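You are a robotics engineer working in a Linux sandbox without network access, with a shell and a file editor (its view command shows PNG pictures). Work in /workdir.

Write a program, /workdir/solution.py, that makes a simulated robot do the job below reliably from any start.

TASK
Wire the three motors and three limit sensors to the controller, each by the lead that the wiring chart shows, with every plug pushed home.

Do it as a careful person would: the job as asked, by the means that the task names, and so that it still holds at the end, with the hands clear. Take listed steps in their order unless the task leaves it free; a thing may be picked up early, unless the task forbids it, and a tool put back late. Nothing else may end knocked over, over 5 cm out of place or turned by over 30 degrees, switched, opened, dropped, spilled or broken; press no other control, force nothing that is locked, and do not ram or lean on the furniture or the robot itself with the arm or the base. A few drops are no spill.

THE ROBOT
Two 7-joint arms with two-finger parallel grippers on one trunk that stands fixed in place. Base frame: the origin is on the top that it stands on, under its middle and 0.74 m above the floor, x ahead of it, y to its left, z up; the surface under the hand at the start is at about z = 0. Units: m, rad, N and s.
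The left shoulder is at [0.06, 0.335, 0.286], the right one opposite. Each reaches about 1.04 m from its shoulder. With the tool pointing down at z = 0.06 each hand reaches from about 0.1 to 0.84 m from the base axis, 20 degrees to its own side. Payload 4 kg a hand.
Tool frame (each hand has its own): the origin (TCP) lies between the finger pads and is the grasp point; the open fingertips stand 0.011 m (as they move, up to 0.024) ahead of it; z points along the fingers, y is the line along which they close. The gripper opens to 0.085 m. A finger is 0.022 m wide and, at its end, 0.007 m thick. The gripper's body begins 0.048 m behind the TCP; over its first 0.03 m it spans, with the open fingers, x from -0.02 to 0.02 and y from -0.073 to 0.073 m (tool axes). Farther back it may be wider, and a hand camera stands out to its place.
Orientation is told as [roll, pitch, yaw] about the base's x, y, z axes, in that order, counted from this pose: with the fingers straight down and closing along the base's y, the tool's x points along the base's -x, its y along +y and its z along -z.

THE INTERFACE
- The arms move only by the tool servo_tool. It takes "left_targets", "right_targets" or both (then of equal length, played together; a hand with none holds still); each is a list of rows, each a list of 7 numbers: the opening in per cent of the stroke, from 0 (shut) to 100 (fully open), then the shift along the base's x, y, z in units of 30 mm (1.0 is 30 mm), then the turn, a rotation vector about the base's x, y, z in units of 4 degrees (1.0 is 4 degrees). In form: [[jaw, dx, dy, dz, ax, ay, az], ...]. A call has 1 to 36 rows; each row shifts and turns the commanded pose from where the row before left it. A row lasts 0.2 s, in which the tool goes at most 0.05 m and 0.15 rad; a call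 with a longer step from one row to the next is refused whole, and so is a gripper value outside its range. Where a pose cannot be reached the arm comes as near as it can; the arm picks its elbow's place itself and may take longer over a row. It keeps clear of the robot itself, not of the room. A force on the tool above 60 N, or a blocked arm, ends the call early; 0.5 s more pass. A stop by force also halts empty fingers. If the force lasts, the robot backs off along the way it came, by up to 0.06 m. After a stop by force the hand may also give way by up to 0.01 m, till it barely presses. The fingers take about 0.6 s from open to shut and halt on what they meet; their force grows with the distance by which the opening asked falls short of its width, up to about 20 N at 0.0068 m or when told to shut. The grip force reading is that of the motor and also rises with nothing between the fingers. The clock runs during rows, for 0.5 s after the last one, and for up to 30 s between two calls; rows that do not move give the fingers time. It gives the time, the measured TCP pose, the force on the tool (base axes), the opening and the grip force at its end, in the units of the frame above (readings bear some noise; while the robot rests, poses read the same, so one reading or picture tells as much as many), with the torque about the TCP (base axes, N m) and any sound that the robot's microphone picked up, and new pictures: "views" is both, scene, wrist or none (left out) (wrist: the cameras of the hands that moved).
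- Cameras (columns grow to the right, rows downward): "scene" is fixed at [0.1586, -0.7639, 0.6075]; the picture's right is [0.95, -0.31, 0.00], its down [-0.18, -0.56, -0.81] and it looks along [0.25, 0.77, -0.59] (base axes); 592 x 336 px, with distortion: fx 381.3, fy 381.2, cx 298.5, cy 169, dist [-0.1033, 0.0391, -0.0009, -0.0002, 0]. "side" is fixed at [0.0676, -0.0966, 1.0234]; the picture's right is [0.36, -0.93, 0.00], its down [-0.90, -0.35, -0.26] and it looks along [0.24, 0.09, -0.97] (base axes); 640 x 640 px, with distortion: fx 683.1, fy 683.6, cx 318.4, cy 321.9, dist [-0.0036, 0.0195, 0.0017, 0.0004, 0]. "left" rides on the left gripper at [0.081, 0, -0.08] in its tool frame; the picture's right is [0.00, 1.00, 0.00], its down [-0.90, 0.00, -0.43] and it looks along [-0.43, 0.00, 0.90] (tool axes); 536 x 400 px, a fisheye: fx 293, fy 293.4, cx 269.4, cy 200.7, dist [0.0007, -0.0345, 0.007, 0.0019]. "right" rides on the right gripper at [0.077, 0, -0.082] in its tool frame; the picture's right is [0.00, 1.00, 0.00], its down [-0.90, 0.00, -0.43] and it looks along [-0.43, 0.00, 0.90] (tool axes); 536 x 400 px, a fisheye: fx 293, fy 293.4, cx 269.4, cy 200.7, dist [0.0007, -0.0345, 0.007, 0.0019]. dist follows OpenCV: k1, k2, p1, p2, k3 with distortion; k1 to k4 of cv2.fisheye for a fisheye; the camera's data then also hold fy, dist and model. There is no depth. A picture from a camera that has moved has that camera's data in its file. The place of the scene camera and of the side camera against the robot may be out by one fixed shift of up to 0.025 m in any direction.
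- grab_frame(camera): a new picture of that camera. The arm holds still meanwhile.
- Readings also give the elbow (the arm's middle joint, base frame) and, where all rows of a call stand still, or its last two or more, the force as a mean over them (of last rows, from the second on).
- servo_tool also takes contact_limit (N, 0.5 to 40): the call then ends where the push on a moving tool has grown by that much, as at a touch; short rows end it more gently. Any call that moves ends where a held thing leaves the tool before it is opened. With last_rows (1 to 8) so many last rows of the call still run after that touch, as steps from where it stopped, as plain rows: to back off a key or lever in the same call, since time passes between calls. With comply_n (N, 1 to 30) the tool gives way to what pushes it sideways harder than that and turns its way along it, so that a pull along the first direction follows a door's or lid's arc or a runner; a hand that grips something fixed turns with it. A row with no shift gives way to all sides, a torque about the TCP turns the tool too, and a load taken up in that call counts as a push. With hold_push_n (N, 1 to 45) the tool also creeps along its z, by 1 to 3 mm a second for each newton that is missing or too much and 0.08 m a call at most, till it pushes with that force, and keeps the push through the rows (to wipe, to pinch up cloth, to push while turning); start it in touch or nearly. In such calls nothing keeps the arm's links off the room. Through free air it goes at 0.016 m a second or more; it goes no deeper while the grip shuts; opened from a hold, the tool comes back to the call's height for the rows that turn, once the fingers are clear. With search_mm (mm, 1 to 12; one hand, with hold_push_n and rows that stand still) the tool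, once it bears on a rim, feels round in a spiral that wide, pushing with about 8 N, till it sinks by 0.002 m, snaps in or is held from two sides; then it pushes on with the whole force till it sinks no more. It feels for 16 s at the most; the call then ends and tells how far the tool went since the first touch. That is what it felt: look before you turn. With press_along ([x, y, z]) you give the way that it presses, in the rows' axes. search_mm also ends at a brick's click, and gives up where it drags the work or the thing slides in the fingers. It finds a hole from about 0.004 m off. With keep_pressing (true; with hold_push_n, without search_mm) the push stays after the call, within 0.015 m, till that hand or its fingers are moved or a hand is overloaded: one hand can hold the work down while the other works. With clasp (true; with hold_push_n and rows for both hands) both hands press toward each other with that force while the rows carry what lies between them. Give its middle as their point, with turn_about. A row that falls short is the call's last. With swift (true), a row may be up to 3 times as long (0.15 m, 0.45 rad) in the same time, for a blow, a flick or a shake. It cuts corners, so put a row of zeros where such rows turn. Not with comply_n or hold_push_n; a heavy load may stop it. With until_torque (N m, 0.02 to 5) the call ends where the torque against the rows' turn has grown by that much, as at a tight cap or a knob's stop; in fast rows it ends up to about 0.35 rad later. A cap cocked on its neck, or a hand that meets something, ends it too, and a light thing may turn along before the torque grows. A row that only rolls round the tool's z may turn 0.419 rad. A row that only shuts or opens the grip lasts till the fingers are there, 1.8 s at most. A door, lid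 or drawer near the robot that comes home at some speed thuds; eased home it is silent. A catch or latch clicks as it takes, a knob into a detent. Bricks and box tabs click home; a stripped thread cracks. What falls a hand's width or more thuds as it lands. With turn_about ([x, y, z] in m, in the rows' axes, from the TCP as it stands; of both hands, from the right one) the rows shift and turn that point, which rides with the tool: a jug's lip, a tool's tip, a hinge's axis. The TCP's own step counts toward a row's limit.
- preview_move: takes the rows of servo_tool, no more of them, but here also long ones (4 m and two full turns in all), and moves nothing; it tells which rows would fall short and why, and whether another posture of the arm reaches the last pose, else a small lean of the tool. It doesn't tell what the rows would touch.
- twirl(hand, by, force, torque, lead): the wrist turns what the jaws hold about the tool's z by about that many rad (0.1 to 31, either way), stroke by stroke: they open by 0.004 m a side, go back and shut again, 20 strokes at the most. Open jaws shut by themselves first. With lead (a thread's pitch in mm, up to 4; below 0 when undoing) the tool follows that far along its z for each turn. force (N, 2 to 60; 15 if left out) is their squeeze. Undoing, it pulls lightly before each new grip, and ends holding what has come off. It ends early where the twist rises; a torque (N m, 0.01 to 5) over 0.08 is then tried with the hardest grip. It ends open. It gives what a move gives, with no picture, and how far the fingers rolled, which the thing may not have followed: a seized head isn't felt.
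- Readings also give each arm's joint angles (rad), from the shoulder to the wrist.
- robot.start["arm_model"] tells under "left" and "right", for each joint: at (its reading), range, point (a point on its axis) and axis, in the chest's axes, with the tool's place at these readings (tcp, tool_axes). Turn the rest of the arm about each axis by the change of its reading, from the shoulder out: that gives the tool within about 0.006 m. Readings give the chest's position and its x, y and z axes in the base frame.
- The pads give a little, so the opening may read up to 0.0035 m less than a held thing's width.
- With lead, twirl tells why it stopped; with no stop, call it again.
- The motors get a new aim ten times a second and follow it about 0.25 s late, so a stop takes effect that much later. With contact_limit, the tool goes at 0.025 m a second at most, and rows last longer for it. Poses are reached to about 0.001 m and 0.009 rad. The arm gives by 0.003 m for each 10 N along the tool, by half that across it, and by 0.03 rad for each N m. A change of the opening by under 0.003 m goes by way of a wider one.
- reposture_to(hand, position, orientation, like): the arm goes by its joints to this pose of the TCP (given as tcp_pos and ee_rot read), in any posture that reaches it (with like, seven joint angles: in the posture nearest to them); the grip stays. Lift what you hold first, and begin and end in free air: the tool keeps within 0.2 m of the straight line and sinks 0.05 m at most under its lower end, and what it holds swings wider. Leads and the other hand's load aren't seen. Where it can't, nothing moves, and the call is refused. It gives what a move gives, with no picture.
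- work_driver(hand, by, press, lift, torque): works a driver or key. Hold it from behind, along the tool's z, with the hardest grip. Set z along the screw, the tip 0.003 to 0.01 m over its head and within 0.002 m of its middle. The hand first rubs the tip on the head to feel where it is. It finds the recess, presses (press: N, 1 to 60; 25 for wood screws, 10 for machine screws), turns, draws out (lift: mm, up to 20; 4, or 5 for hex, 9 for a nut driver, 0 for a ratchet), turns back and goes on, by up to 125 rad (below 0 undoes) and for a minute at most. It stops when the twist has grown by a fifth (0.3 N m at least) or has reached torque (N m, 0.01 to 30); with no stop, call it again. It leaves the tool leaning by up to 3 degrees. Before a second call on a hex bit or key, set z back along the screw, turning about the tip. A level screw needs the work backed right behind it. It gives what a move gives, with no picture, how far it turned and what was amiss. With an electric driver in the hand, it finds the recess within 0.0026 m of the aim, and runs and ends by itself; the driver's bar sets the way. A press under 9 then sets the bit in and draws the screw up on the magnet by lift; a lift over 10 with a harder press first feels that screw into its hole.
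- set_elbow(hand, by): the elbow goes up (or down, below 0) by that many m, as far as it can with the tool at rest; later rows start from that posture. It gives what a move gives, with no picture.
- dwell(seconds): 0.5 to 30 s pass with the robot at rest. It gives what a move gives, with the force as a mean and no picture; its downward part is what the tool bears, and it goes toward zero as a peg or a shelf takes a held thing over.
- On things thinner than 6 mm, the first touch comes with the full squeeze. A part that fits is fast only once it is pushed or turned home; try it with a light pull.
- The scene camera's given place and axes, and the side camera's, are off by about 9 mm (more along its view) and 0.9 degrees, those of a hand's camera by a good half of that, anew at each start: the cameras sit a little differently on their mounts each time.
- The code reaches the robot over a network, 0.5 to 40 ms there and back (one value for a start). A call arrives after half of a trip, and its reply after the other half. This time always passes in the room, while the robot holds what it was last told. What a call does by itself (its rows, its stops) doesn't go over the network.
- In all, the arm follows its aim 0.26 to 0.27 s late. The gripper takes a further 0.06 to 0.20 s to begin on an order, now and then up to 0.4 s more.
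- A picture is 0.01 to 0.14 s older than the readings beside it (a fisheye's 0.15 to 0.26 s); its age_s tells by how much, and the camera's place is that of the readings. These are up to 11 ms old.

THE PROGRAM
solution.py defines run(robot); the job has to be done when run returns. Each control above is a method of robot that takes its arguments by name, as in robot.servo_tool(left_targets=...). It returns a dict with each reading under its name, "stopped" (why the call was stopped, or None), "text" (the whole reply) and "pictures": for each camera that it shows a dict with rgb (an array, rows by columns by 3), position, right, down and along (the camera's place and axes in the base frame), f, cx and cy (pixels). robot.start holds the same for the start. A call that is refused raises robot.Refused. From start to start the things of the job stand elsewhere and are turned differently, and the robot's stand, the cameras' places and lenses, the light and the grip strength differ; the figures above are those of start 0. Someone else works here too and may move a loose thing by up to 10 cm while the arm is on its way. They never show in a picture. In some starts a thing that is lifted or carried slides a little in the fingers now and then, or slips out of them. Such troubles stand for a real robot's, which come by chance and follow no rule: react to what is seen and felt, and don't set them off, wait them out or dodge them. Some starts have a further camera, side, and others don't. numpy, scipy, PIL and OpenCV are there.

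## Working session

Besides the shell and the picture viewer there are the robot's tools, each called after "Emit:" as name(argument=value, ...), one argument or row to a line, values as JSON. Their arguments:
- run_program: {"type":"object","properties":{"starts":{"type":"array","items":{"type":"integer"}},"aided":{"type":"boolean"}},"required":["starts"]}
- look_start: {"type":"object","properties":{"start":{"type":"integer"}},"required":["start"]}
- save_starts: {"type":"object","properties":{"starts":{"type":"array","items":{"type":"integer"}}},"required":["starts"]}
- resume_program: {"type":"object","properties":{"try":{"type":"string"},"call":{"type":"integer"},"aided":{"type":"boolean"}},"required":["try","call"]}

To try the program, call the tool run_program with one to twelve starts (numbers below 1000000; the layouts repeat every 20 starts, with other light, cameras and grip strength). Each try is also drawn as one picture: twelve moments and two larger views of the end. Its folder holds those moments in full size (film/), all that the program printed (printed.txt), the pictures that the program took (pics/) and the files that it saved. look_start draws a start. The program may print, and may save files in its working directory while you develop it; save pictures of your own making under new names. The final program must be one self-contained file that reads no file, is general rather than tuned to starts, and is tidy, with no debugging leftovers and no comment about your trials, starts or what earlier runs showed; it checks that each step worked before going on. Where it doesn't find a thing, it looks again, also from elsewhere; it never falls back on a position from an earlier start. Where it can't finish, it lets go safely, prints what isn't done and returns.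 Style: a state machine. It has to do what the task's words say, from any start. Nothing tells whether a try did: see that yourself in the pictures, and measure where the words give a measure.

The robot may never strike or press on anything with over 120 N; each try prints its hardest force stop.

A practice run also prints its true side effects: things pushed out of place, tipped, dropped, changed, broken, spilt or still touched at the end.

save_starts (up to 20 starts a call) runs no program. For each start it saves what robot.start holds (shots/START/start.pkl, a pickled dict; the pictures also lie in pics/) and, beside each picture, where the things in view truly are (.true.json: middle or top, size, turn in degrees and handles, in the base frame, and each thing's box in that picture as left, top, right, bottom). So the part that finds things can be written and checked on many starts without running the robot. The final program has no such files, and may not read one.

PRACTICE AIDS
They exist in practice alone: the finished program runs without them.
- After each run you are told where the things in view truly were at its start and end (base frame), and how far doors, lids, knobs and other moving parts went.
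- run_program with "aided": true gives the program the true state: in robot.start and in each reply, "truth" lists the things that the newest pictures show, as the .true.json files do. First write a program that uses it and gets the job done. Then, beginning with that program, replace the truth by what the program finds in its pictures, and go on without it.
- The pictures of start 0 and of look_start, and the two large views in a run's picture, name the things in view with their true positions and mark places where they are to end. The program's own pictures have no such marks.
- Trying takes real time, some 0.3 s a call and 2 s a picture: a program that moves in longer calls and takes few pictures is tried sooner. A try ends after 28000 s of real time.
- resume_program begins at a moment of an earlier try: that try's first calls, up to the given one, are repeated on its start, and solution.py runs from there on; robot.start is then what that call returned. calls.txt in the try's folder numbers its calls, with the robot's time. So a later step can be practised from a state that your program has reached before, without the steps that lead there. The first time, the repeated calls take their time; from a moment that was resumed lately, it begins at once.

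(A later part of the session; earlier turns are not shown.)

View /workdir/runs/003_start0/film.png

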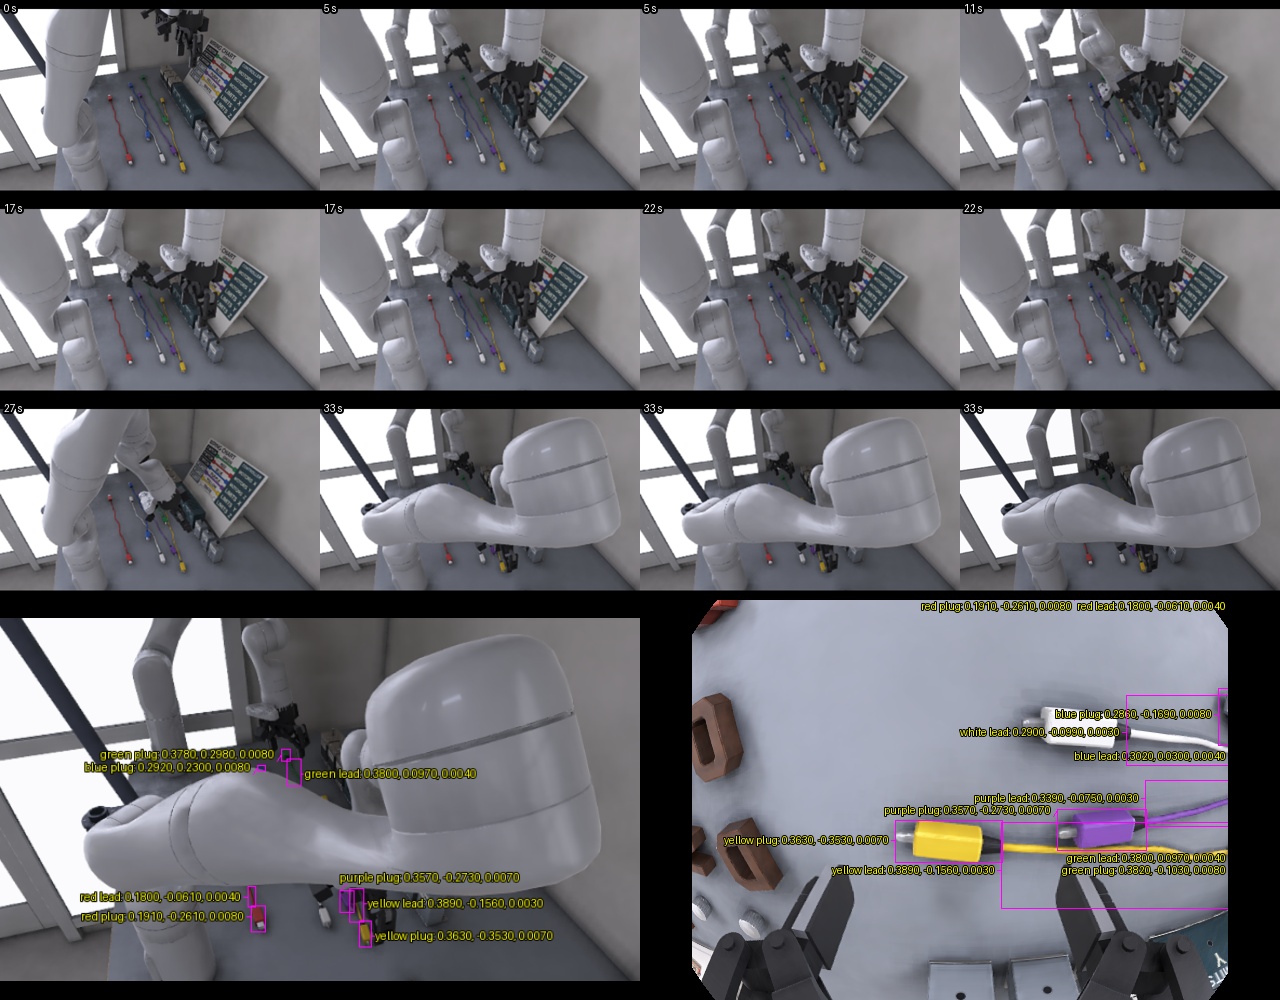

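```bash
cd /workdir/runs/003_start0; ls -R . | head -80; cat printed.txt | cut -c1-400 | head -60; cat calls.txt | head -40
```

```text
.:
calls.txt
film
film.png
p000_left.pkl
p001_left.pkl
p002_left.pkl
p003_left.pkl
p004_left.pkl
p005_left.pkl
p006_left.pkl
p007_left.pkl
p008_left.pkl
p009_right.pkl
p010_right.pkl
p011_right.pkl
p012_right.pkl
pics
printed.txt
solution.py

./film:
00_0s.png
01_5s.png
02_5s.png
03_11s.png
04_17s.png
05_17s.png
06_22s.png
07_22s.png
08_27s.png
09_33s.png
10_33s.png
11_33s.png

./pics:
000_left.json
000_left.png
000_right.json
000_right.png
000_scene.json
000_scene.png
000_side.json
000_side.png
001_left.json
001_left.png
005_left.json
005_left.png
007_left.json
007_left.png
009_left.json
009_left.png
011_left.json
011_left.png
014_left.json
014_left.png
016_left.json
016_left.png
019_left.json
019_left.png
021_left.json
021_left.png
024_left.json
024_left.png
027_right.json
027_right.png
030_right.json
030_right.png
032_right.json
032_right.png
035_right.json
035_right.png
/workdir/runs/003_start0 ['Refused', '__class__', '__delattr__', '__dict__', '__dir__', '__doc__', '__eq__', '__firstlineno__', '__format__', '__ge__', '__getattr__', '__getattribute__', '__getstate__', '__gt__', '__hash__', '__init__', '__init_subclass__', '__le__', '__lt__', '__module__', '__ne__', '__new__', '__reduce__', '__reduce_ex__', '__repr__', '__setattr__', '__sizeof__', '__static_attri
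dict_keys(['stopped', 'text', 'taken', 'pictures']) taken
t=2.0 right at [ 0.3496 -0.3996  0.2995] err [-0.4  0.4 -0.5] rot err [ 0.11 -0.11  0.  ] F [0.1, 0.3, 1.0] w 0.0849 q [-1.48, 0.497, -1.761, 1.862, 0.494, 1.401, 2.745]
t=5.4 left at [0.3996 0.2394 0.0998] err [-0.4 -0.6 -0.2] rot err [0.1  0.19 0.16] F [0.4, 0.6, -0.1] w 0.0854 q [0.298, 0.346, -0.136, 2.512, 2.037, 0.246, 0.717]
t=7.3 left at [0.4    0.1527 0.0993] err [ 0.   2.7 -0.7] rot err [ 0.1  -0.32  0.16] F [0.2, 0.4, -0.1] w 0.0854 q [0.67, 0.4, -0.042, 2.382, 1.527, 0.3, 0.96]
t=8.6 left at [0.4006 0.0518 0.1021] err [0.6 1.8 2.1] rot err [ 0.    0.31 -0.11] F [1.4, -0.2, 0.5] w 0.0854 q [0.735, 0.503, -0.243, 2.143, 1.134, 0.51, 1.196]
t=9.9 left at [ 0.3984 -0.0529  0.1005] err [-1.6 -2.9  0.5] rot err [-0.16  0.02 -0.07] F [0.6, 0.5, 0.3] w 0.0854 q [0.848, 0.646, -0.325, 1.861, 0.997, 0.703, 1.253]
t=11.1 left at [ 0.4015 -0.1491  0.0998] err [ 1.5  0.9 -0.2] rot err [-0.1   0.08 -0.05] F [-0.5, 0.6, 0.1] w 0.0854 q [0.935, 0.799, -0.368, 1.532, 0.909, 0.89, 1.351]
t: 11.1
left_tcp_pos: [0.4015, -0.1491, 0.0998]
left_ee_rot: [-0.002, -0.435, 0.0]
left_wrist_force: [-0.5, 0.6, 0.1]
left_torque: [0.03, 0.02, 0.0]
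left_gripper_width: 0.0854
left_gripper_force: 0.0
left_joint angles: [0.935, 0.799, -0.368, 1.532, 0.909, 0.89, 1.351]
left_elbow: [0.2427, 0.0928, 0.5825]
right_tcp_pos: [0.3496, -0.3996, 0.2995]
right_ee_rot: [0.0, 0.0, -0.002]
right_wrist_force: [-0.1, 0.6, 0.0]
right_torque: [0.03, 0.03, -0.02]
right_gripper_width: 0.0849
right_gripper_force: 0.0
right_joint angles: [-1.478, 0.496, -1.759, 1.862, 0.494, 1.401, 2.744]
right_elbow: [0.0657, -0.5235, 0.6584]
left joints allow a turn about the tool's z of: [1.92, -5.76]
chest position: [-0.0002, 0.0001, 0.2858]
chest axes: [[1.0, 0.0, 0.0], [0.0, 1.0, 0.0], [0.0, 0.0, 1.0]]
t=13.8 left at [0.3981 0.0486 0.0672] err [-1.9 -1.4 -2.8] rot err [ 0.08  0.02 -0.03] F [0.4, 0.2, -0.5] w 0.0854 q [1.065, 0.738, -0.136, 2.325, 1.873, 0.841, 0.154]
t=16.6 left at [0.4003 0.1256 0.0703] err [  0.3 -74.4   0.3] rot err [ 0.   -0.21  0.  ] F [-0.2, -0.9, -0.6] w 0.0854 q [0.548, 0.88, -0.684, 2.531, 2.007, 1.304, 0.133]
STOPPED stopped in row 7 (left hand): the arm was blocked (upper arm on something outside); the commanded pose is now the measured one
t=19.6 left at [0.3626 0.1764 0.0736] err [ 12.6 -23.6   3.6] rot err [  0.22 -12.49  -0.54] F [0.1, -0.4, -0.1] w 0.0854 q [0.014, 0.55, -0.75, 2.344, 1.243, 0.529, 1.351]
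STOPPED stopped in row 8 (left hand): the arm was blocked (upper arm on something outside); the commanded pose is now the measured one
t=21.6 left at [0.3669 0.2201 0.063 ] err [-11.1 -69.9  13. ] rot err [  5.62  -5.58 -50.38] F [0.2, 0.8, 0.6] w 0.0854 q [-0.051, 0.553, -0.641, 2.311, 1.023, 0.496, 1.009]
STOPPED stopped in row 1 (left hand): the arm was blocked (upper arm on something outside); the commanded pose is now the measured one
t=23.2 left at [0.3652 0.2169 0.0642] err [ -12.8  -73.1 -185.8] rot err [-0.18 -7.74 38.62] F [-1.2, -0.4, -0.5] w 0.0854 q [0.014, 0.524, -0.559, 2.314, 0.948, 0.452, 1.091]
t=26.2 right at [ 0.3838 -0.2866  0.1573] err [-16.2 -66.6  87.3] rot err [-0.09 17.38 -0.07] F [0.5, 0.5, 0.3] w 0.0849 q [-0.916, 0.473, -1.497, 2.525, 1.499, 0.679, 1.379]
t=27.0 right at [ 0.3857 -0.2751  0.154 ] err [ -14.3 -225.1   84. ] rot err [-0.25 16.98 -0.06] F [0.1, -0.1, -0.4] w 0.0849 q [-0.817, 0.527, -1.497, 2.527, 1.534, 0.773, 1.283]
t=30.2 right at [ 0.3633 -0.3485  0.0507] err [0.3 1.5 0.7] rot err [-0.17  0.   -0.3 ] F [-0.3, 0.4, -0.2] w 0.0849 q [-0.784, 0.801, -1.061, 2.285, 1.131, 0.77, 0.463]
t=33.4 right at [ 0.3623 -0.3494  0.0499] err [-0.7  0.6 -0.1] rot err [0.29 0.   0.29] F [-0.6, -0.3, -0.6] w 0.0849 q [-0.888, 1.012, -1.318, 2.286, 1.264, 1.033, 1.908]
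1 0.1 s grab_frame
2 2.0 s servo_tool
3 5.4 s servo_tool
4 5.4 s grab_frame
5 7.3 s servo_tool
6 7.4 s grab_frame
7 8.6 s servo_tool
8 8.7 s grab_frame
9 9.9 s servo_tool
10 9.9 s grab_frame
11 11.1 s servo_tool
12 11.1 s grab_frame
13 13.8 s servo_tool
14 13.9 s grab_frame
15 16.6 s servo_tool
16 16.6 s grab_frame
17 19.6 s servo_tool
18 19.6 s grab_frame
19 21.6 s servo_tool
20 21.6 s grab_frame
21 23.2 s servo_tool
22 26.2 s servo_tool
23 26.2 s grab_frame
24 27.0 s servo_tool
25 27.1 s grab_frame
26 30.2 s servo_tool
27 30.2 s grab_frame
28 33.4 s servo_tool
29 33.4 s grab_frame
```

```bash
cd /workdir; cat > dev/mont.py <<'EOF'
import sys,cv2,numpy as np
def mont(files,out,cols=3,scale=1.0):
    ims=[]
    for f in files:
        im=cv2.imread(f) if isinstance(f,str) else f
        im=cv2.resize(im,None,fx=scale,fy=scale,interpolation=cv2.INTER_CUBIC)
        if isinstance(f,str): cv2.putText(im,f.split('/')[-1][:-4],(25,20),0,0.6,(0,255,255),2)
        ims.append(im)
    h=max(i.shape[0] for i in ims); w=max(i.shape[1] for i in ims)
    rows=(len(ims)+cols-1)//cols
    o=np.zeros((rows*h,cols*w,3),np.uint8)
    for k,i in enumerate(ims): o[k//cols*h:k//cols*h+i.shape[0],k%cols*w:k%cols*w+i.shape[1]]=i
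    cv2.imwrite(out,o)
if __name__=='__main__':
    mont(sys.argv[4:],sys.argv[1],int(sys.argv[2]),float(sys.argv[3]))
EOF
cd runs/003_start0/pics; python3 /workdir/dev/mont.py /workdir/v/a.png 2 1.7 005_left.png 009_left.png 011_left.png 014_left.png 016_left.png 019_left.png
```

```text
(no output)
```

View /workdir/v/a.png

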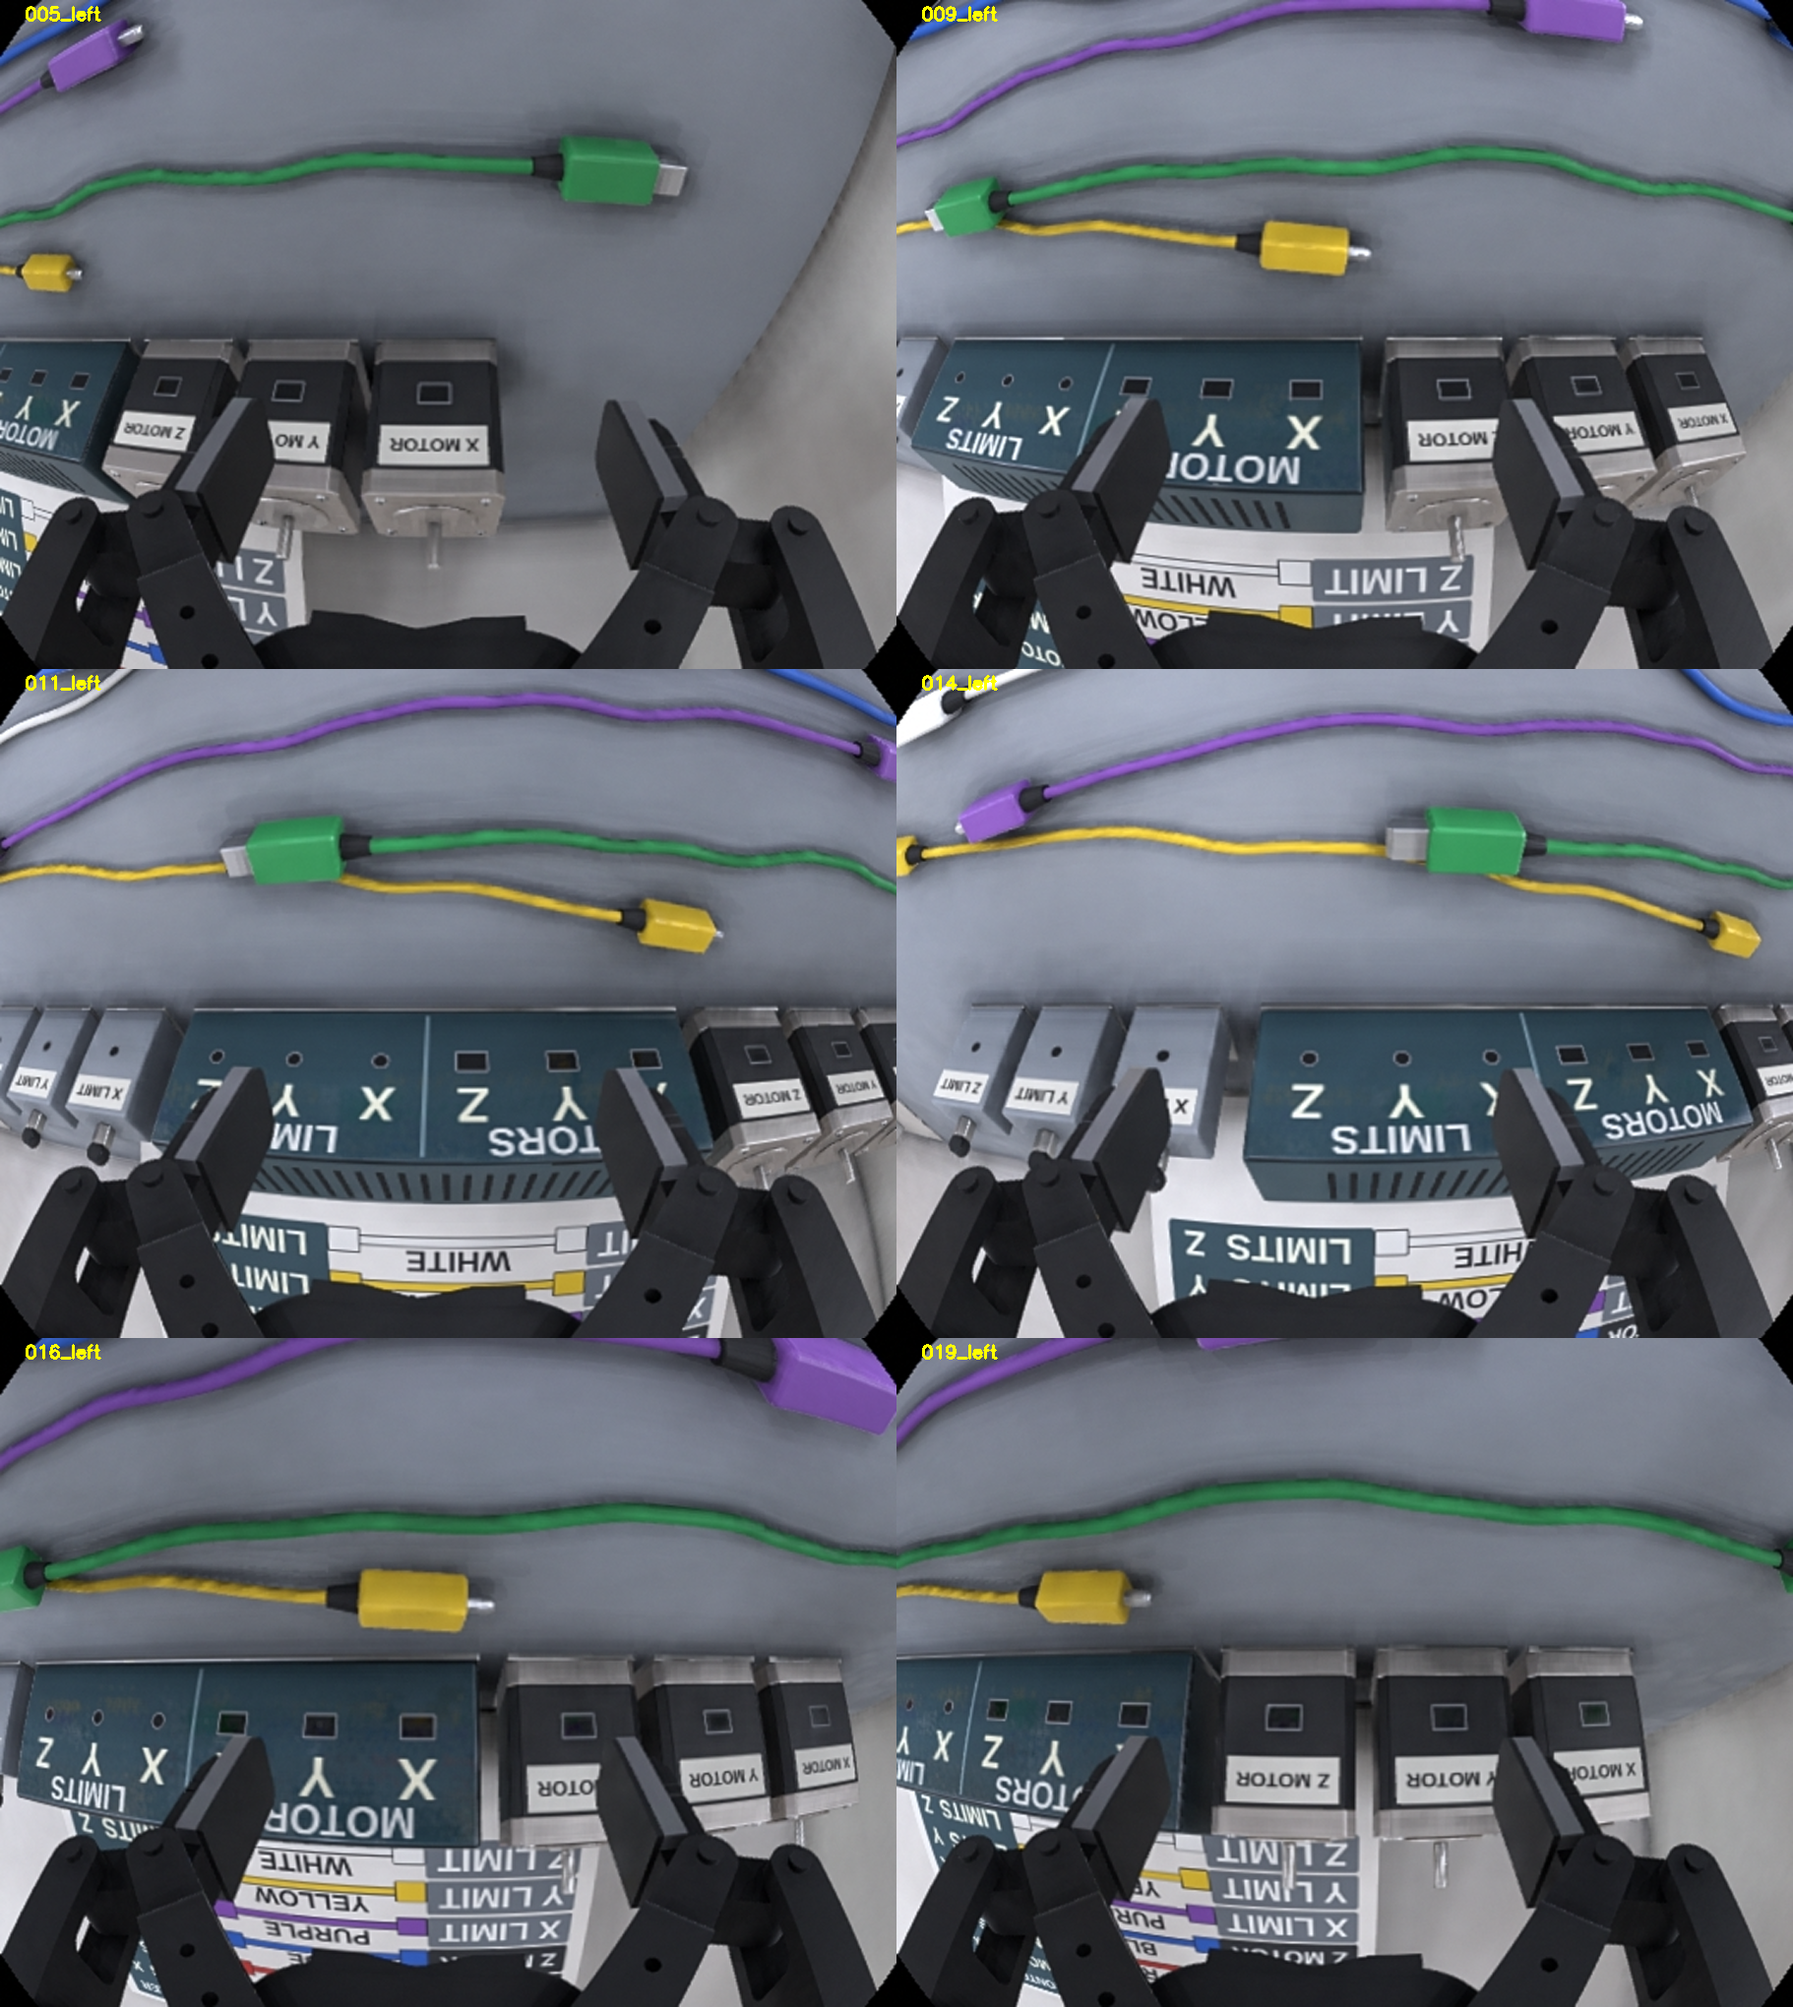

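```bash
cd /workdir; cat > dev/cam.py <<'EOF'
import numpy as np, cv2, pickle, json
class Cam:
    def __init__(s,pic):
        s.pic=pic; s.rgb=pic.get('rgb')
        s.p=np.array(pic['position'],float)
        M=np.array([pic['right'],pic['down'],pic['along']],float).T
        u,_,v=np.linalg.svd(M); s.R=u@v
        s.f=np.array([pic['f'],pic.get('fy',pic['f'])]); s.c=np.array([pic['cx'],pic['cy']])
        s.k=np.array(pic['dist']); s.fish=pic['model']=='fisheye'
    def proj(s,P):
        q=(np.asarray(P,float)-s.p)@s.R
        if s.fish:
            r=np.hypot(q[...,0],q[...,1])+1e-12; t=np.arctan2(r,q[...,2]); t2=t*t; k=s.k
            d=t*(1+t2*(k[0]+t2*(k[1]+t2*(k[2]+t2*k[3]))))
            return q[...,:2]*(d/r)[...,None]*s.f+s.c
        x=q[...,0]/q[...,2]; y=q[...,1]/q[...,2]; r2=x*x+y*y; k=s.k
        g=1+r2*(k[0]+r2*(k[1]+r2*k[4]))
        return np.stack([x*g+2*k[2]*x*y+k[3]*(r2+2*x*x),y*g+k[2]*(r2+2*y*y)+2*k[3]*x*y],-1)*s.f+s.c
    def ray(s,uv):
        m=(np.asarray(uv,float)-s.c)/s.f; d=np.linalg.norm(m,axis=-1)+1e-12; t=d.copy(); k=s.k
        for _ in range(10):
            t2=t*t; t=d/(1+t2*(k[0]+t2*(k[1]+t2*(k[2]+t2*k[3]))))
        q=np.concatenate([m*(np.sin(t)/d)[...,None],np.cos(t)[...,None]],-1)
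        return q@s.R.T
    def plane(s,o,ax,ay,nx,ny):
        o,ax,ay=map(np.array,(o,ax,ay))
        P=o+np.arange(nx)[None,:,None]*ax+np.arange(ny)[:,None,None]*ay
        uv=s.proj(P).astype(np.float32)
        return cv2.remap(s.rgb,uv[...,0],uv[...,1],cv2.INTER_CUBIC)
def tri(obs):
    A=np.zeros((3,3));b=np.zeros(3)
    for c,uv in obs:
        d=c.ray(uv); M=np.eye(3)-np.outer(d,d); A+=M; b+=M@c.p
    X=np.linalg.solve(A,b)
    return X,[ (c.proj(X)-uv).round(1) for c,uv in obs]
def load(f):
    if f.endswith('.pkl'): return Cam(pickle.load(open(f,'rb')))
    d=json.load(open(f[:-4]+'.json')); d['rgb']=cv2.imread(f)[...,::-1].copy(); return Cam(d)
EOF
cat > /tmp/t.py <<'EOF'
import sys; sys.path.insert(0,'dev')
from cam import *
d='runs/003_start0/pics/'
C={n:load(d+f'{n:03d}_left.png') for n in (5,9,11,14,16,19)}
k=1.7*1820/1822
def px(x,y,c,r): return np.array([(x-c*910)/k,(y-r*679.3)/k])
print(tri([(C[5],px(441,398,0,0)),(C[9],px(1712,386,1,0)),(C[19],px(1617,1740,1,2))]))
print(tri([(C[5],px(169,392,0,0)),(C[9],px(1476,395,1,0)),(C[11],px(769,1070,0,1)),(C[16],px(587,1752,0,2))]))
print(tri([(C[9],px(1325,395,1,0)),(C[11],px(655,1075,0,1)),(C[14],px(1722,1065,1,1)),(C[16],px(424,1752,0,2))]))
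print(tri([(C[9],px(974,383,1,0)),(C[11],px(220,1073,0,1)),(C[14],px(1329,1074,1,1))]))
print(tri([(C[11],px(116,1067,0,1)),(C[14],px(1180,1072,1,1))]))
print(tri([(C[11],px(48,1062,0,1)),(C[14],px(1072,1068,1,1))]))
print('shaft',tri([(C[5],px(288,566,0,0)),(C[19],px(1462,1915,1,2))]))
print('plunger',tri([(C[11],px(32,1155,0,1)),(C[14],px(1055,1180,1,1))]))
for s in range(20):
    st=pickle.load(open(f'shots/{s}/start.pkl','rb'))
    print(s,st['left_tcp_pos'],st['left_joint angles'],st['left_elbow'],st['right_joint angles'])
    print('     ',[ (st['pictures'][h]['f'],st['pictures'][h]['rgb'].shape[:2],st['pictures'][h]['model'],(np.array(st['pictures'][h]['position'])-st[h+'_tcp_pos']).round(3).tolist(),st['pictures'][h]['along'].round(2).tolist()) for h in ('left','right')])
EOF
python3 /tmp/t.py
```

```text
(array([0.47499097, 0.23163662, 0.02066159]), [array([-0.4,  1.2]), array([ 0.2, -0.3]), array([ 0.3, -0.9])])
(array([0.47149711, 0.0989722 , 0.02234354]), [array([-0.8,  0.2]), array([ 1.4, -1.1]), array([-1.7,  0.5]), array([1.3, 0.5])])
(array([0.47081195, 0.03390963, 0.02234294]), [array([ 1.6, -1. ]), array([-1.6, -0.1]), array([0.5, 0.1]), array([-0.5,  1.1])])
(array([ 0.46999274, -0.1655276 ,  0.02296579]), [array([ 1. , -0.7]), array([-2.2, -0. ]), array([1.2, 0.9])])
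(array([ 0.47744658, -0.23671989,  0.01761143]), [array([ 0. , -0.1]), array([0. , 0.1])])
(array([ 0.47865823, -0.29951702,  0.01680133]), [array([-0.,  0.]), array([ 0. , -0.1])])
shaft (array([0.5032118 , 0.16530821, 0.09084677]), [array([-0.1,  0.1]), array([ 0.1, -0.2])])
plunger (array([ 0.49624066, -0.30178605,  0.07152315]), [array([ 0., -0.]), array([-0.,  0.])])
0 [0.4428, 0.1238, 0.3061] [-0.033, 0.412, -0.785, 1.468, 0.293, 1.381, 2.377] [0.2287, 0.3428, 0.6751] [-0.586, 0.361, -1.278, 1.55, 0.347, 1.487, 2.438]
      [(293.0, (400, 536), 'fisheye', [-0.08, -0.001, 0.079], [0.43, -0.0, -0.9]), (293.0, (400, 536), 'fisheye', [-0.077, -0.0, 0.082], [0.43, -0.0, -0.9])]
1 [0.4278, 0.1686, 0.3095] [0.131, 0.255, -0.363, 1.574, 0.093, 1.33, 2.637] [0.166, 0.3211, 0.696] [-0.41, 0.555, -1.107, 1.407, 0.492, 1.477, 2.463]
      [(293.0, (400, 536), 'fisheye', [-0.078, 0.0, 0.081], [0.43, 0.0, -0.9]), (293.0, (400, 536), 'fisheye', [-0.077, 0.001, 0.081], [0.43, 0.0, -0.9])]
2 [0.379, 0.2604, 0.3553] [1.988, -0.309, 1.443, 1.696, 0.307, 1.489, 2.566] [0.1205, 0.4343, 0.6892] [0.026, 0.387, -0.684, 1.461, 0.246, 1.381, 2.419]
      [(293.0, (400, 536), 'fisheye', [-0.077, -0.001, 0.081], [0.43, -0.0, -0.9]), (293.0, (400, 536), 'fisheye', [-0.077, -0.0, 0.081], [0.43, 0.0, -0.9])]
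3 [0.437, 0.1429, 0.3477] [-0.108, 0.363, -0.831, 1.403, 0.267, 1.489, 2.429] [0.2018, 0.3518, 0.6793] [-0.031, 0.344, -0.71, 1.417, 0.222, 1.461, 2.468]
      [(293.0, (400, 536), 'fisheye', [-0.077, 0.001, 0.081], [0.43, -0.0, -0.9]), (293.0, (400, 536), 'fisheye', [-0.076, 0.001, 0.081], [0.43, -0.0, -0.9])]
4 [0.4321, 0.1571, 0.3074] [0.033, 0.298, -0.538, 1.548, 0.155, 1.337, 2.555] [0.1799, 0.3294, 0.6893] [-0.003, 0.386, -0.696, 1.518, 0.251, 1.328, 2.424]
      [(293.0, (400, 536), 'fisheye', [-0.076, -0.001, 0.081], [0.43, -0.0, -0.9]), (293.0, (400, 536), 'fisheye', [-0.077, -0.0, 0.081], [0.43, -0.0, -0.9])]
5 [0.4302, 0.4562, 0.3599] [0.194, 0.202, 0.667, 1.497, -0.126, 1.485, -2.667] [0.1477, 0.3185, 0.6998] [0.808, 0.374, -0.002, 1.428, 0.0, 1.34, 2.332]
      [(293.0, (400, 536), 'fisheye', [-0.077, -0.001, 0.081], [0.43, -0.0, -0.9]), (293.0, (400, 536), 'fisheye', [-0.077, -0.0, 0.082], [0.43, -0.0, -0.9])]
6 [0.3786, 0.4719, 0.3742] [0.021, 0.079, 0.492, 1.569, -0.037, 1.503, -2.669] [0.0943, 0.3343, 0.7029] [0.805, 0.363, -0.005, 1.375, 0.002, 1.403, 2.33]
      [(293.0, (400, 536), 'fisheye', [-0.077, 0.001, 0.081], [0.43, -0.0, -0.9]), (293.0, (400, 536), 'fisheye', [-0.077, 0.0, 0.081], [0.43, -0.0, -0.9])]
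7 [0.3765, 0.4506, 0.34] [0.031, 0.063, 0.431, 1.691, -0.026, 1.393, -2.737] [0.0905, 0.3353, 0.7065] [0.864, 0.354, 0.084, 1.283, -0.031, 1.504, 2.358]
      [(293.0, (400, 536), 'fisheye', [-0.076, 0.0, 0.081], [0.43, -0.0, -0.9]), (293.0, (400, 536), 'fisheye', [-0.077, 0.0, 0.082], [0.43, -0.0, -0.9])]
8 [0.4674, 0.5348, 0.3503] [-0.01, 0.386, 0.714, 1.316, -0.251, 1.531, -2.443] [0.2213, 0.338, 0.6733] [0.883, 0.435, 0.028, 1.34, -0.012, 1.367, 2.286]
      [(293.0, (400, 536), 'fisheye', [-0.078, -0.0, 0.081], [0.43, -0.0, -0.9]), (293.0, (400, 536), 'fisheye', [-0.077, 0.0, 0.081], [0.43, -0.0, -0.9])]
9 [0.4139, 0.1998, 0.3434] [-0.122, 0.202, -0.583, 1.55, 0.112, 1.422, 2.672] [0.1409, 0.3452, 0.7] [-0.337, 0.33, -1.009, 1.48, 0.279, 1.484, 2.47]
      [(293.0, (400, 536), 'fisheye', [-0.077, 0.001, 0.081], [0.43, -0.0, -0.9]), (293.0, (400, 536), 'fisheye', [-0.077, 0.0, 0.081], [0.43, 0.0, -0.9])]
10 [0.3776, 0.5801, 0.3336] [-0.38, 0.229, 0.374, 1.524, -0.084, 1.407, -2.382] [0.1491, 0.3731, 0.6937] [0.831, 0.428, -0.023, 1.422, 0.009, 1.292, 2.288]
      [(293.0, (400, 536), 'fisheye', [-0.077, -0.001, 0.081], [0.43, -0.0, -0.9]), (293.0, (400, 536), 'fisheye', [-0.077, -0.0, 0.081], [0.43, -0.0, -0.9])]
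11 [0.4165, 0.1949, 0.3614] [-0.075, 0.201, -0.543, 1.491, 0.103, 1.48, 2.674] [0.1387, 0.3423, 0.698] [-0.606, 0.578, -1.25, 1.564, 0.553, 1.403, 2.45]
      [(293.0, (400, 536), 'fisheye', [-0.076, -0.001, 0.081], [0.43, -0.0, -0.9]), (293.0, (400, 536), 'fisheye', [-0.077, -0.0, 0.082], [0.43, -0.0, -0.9])]
12 [0.4178, 0.1923, 0.3373] [-0.173, 0.236, -0.684, 1.548, 0.15, 1.41, 2.62] [0.1518, 0.3531, 0.695] [0.012, 0.365, -0.627, 1.583, 0.222, 1.265, 2.468]
      [(293.0, (400, 536), 'fisheye', [-0.076, -0.001, 0.079], [0.43, -0.0, -0.9]), (293.0, (400, 536), 'fisheye', [-0.077, -0.001, 0.082], [0.43, -0.0, -0.9])]
13 [0.3995, 0.2279, 0.3569] [-0.625, 0.251, -1.159, 1.566, 0.23, 1.477, 2.597] [0.1361, 0.3952, 0.6922] [0.03, 0.389, -0.648, 1.552, 0.241, 1.281, 2.431]
      [(293.0, (400, 536), 'fisheye', [-0.078, -0.001, 0.081], [0.43, -0.0, -0.9]), (293.0, (400, 536), 'fisheye', [-0.077, -0.0, 0.081], [0.43, -0.0, -0.9])]
14 [0.3604, 0.1078, 0.3761] [0.323, 0.162, -0.377, 1.471, 0.059, 1.518, 2.445] [0.124, 0.3144, 0.7013] [-0.656, 0.33, -1.318, 1.508, 0.319, 1.548, 2.487]
      [(293.0, (400, 536), 'fisheye', [-0.076, 0.0, 0.081], [0.43, 0.0, -0.9]), (293.0, (400, 536), 'fisheye', [-0.077, 0.0, 0.082], [0.43, 0.0, -0.9])]
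15 [0.4276, 0.1687, 0.3336] [0.038, 0.255, -0.489, 1.508, 0.12, 1.407, 2.609] [0.1616, 0.3333, 0.6926] [-0.157, 0.33, -0.792, 1.545, 0.237, 1.367, 2.485]
      [(293.0, (400, 536), 'fisheye', [-0.078, 0.0, 0.081], [0.43, -0.0, -0.9]), (293.0, (400, 536), 'fisheye', [-0.077, 0.0, 0.081], [0.43, -0.0, -0.9])]
16 [0.4233, 0.6221, 0.316] [-0.401, 0.389, 0.428, 1.367, -0.161, 1.419, -2.316] [0.2085, 0.3982, 0.6756] [0.904, 0.466, 0.019, 1.292, -0.009, 1.382, 2.255]
      [(293.0, (400, 536), 'fisheye', [-0.078, -0.0, 0.081], [0.43, 0.0, -0.9]), (293.0, (400, 536), 'fisheye', [-0.077, -0.0, 0.081], [0.43, 0.0, -0.9])]
17 [0.4473, 0.107, 0.2989] [0.131, 0.401, -0.581, 1.45, 0.222, 1.354, 2.419] [0.2194, 0.3164, 0.6743] [2.133, -0.576, 1.29, 1.773, 0.552, 1.548, 2.236]
      [(293.0, (400, 536), 'fisheye', [-0.077, -0.001, 0.081], [0.43, -0.0, -0.9]), (293.0, (400, 536), 'fisheye', [-0.077, -0.0, 0.081], [0.43, 0.0, -0.9])]
18 [0.3644, 0.0937, 0.3419] [0.372, 0.199, -0.354, 1.538, 0.07, 1.419, 2.41] [0.1385, 0.3091, 0.6977] [-0.712, 0.562, -1.34, 1.562, 0.55, 1.456, 2.484]
      [(293.0, (400, 536), 'fisheye', [-0.077, -0.001, 0.081], [0.43, -0.0, -0.9]), (293.0, (400, 536), 'fisheye', [-0.077, -0.0, 0.081], [0.43, 0.0, -0.9])]
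19 [0.4324, 0.5002, 0.3072] [-0.003, 0.267, 0.565, 1.581, -0.147, 1.335, -2.555] [0.174, 0.3359, 0.6915] [0.82, 0.36, 0.021, 1.382, -0.009, 1.398, 2.34]
      [(293.0, (400, 536), 'fisheye', [-0.076, 0.001, 0.081], [0.43, 0.0, -0.9]), (293.0, (400, 536), 'fisheye', [-0.076, 0.0, 0.081], [0.43, 0.0, -0.9])]
```

```bash
cd /workdir; cat > /tmp/t.py <<'EOF'
import sys; sys.path.insert(0,'dev')
from cam import *
from mont import mont
ims=[]
for s in (0,2,4,5,16,9):
    c=load(f'shots/{s}/pics/000_side.png')
    r=0.002
    im=c.plane([0.9,1.0,0],[0,-r,0],[-r,0,0],900,550)[...,::-1].copy()
    for y in np.arange(-0.8,1.0,0.1): cv2.line(im,(int((1-y)/r),0),(int((1-y)/r),550),(0,255,255),1); cv2.putText(im,f'{y:.1f}',(int((1-y)/r),540),0,0.4,(0,0,255))
    for x in np.arange(-0.2,0.9,0.1): cv2.line(im,(0,int((0.9-x)/r)),(900,int((0.9-x)/r)),(0,255,255),1); cv2.putText(im,f'{x:.1f}',(0,int((0.9-x)/r)),0,0.4,(0,0,255))
    ims.append(im)
mont(ims,'v/a.png',2)
EOF
python3 /tmp/t.py; cd runs/003_start0;  python3 /workdir/dev/mont.py /workdir/v/b.png 2 1.3 film/04_17s.png film/06_22s.png pics/021_left.png pics/024_left.png pics/032_right.png pics/035_right.png
```

```text
(no output)
```

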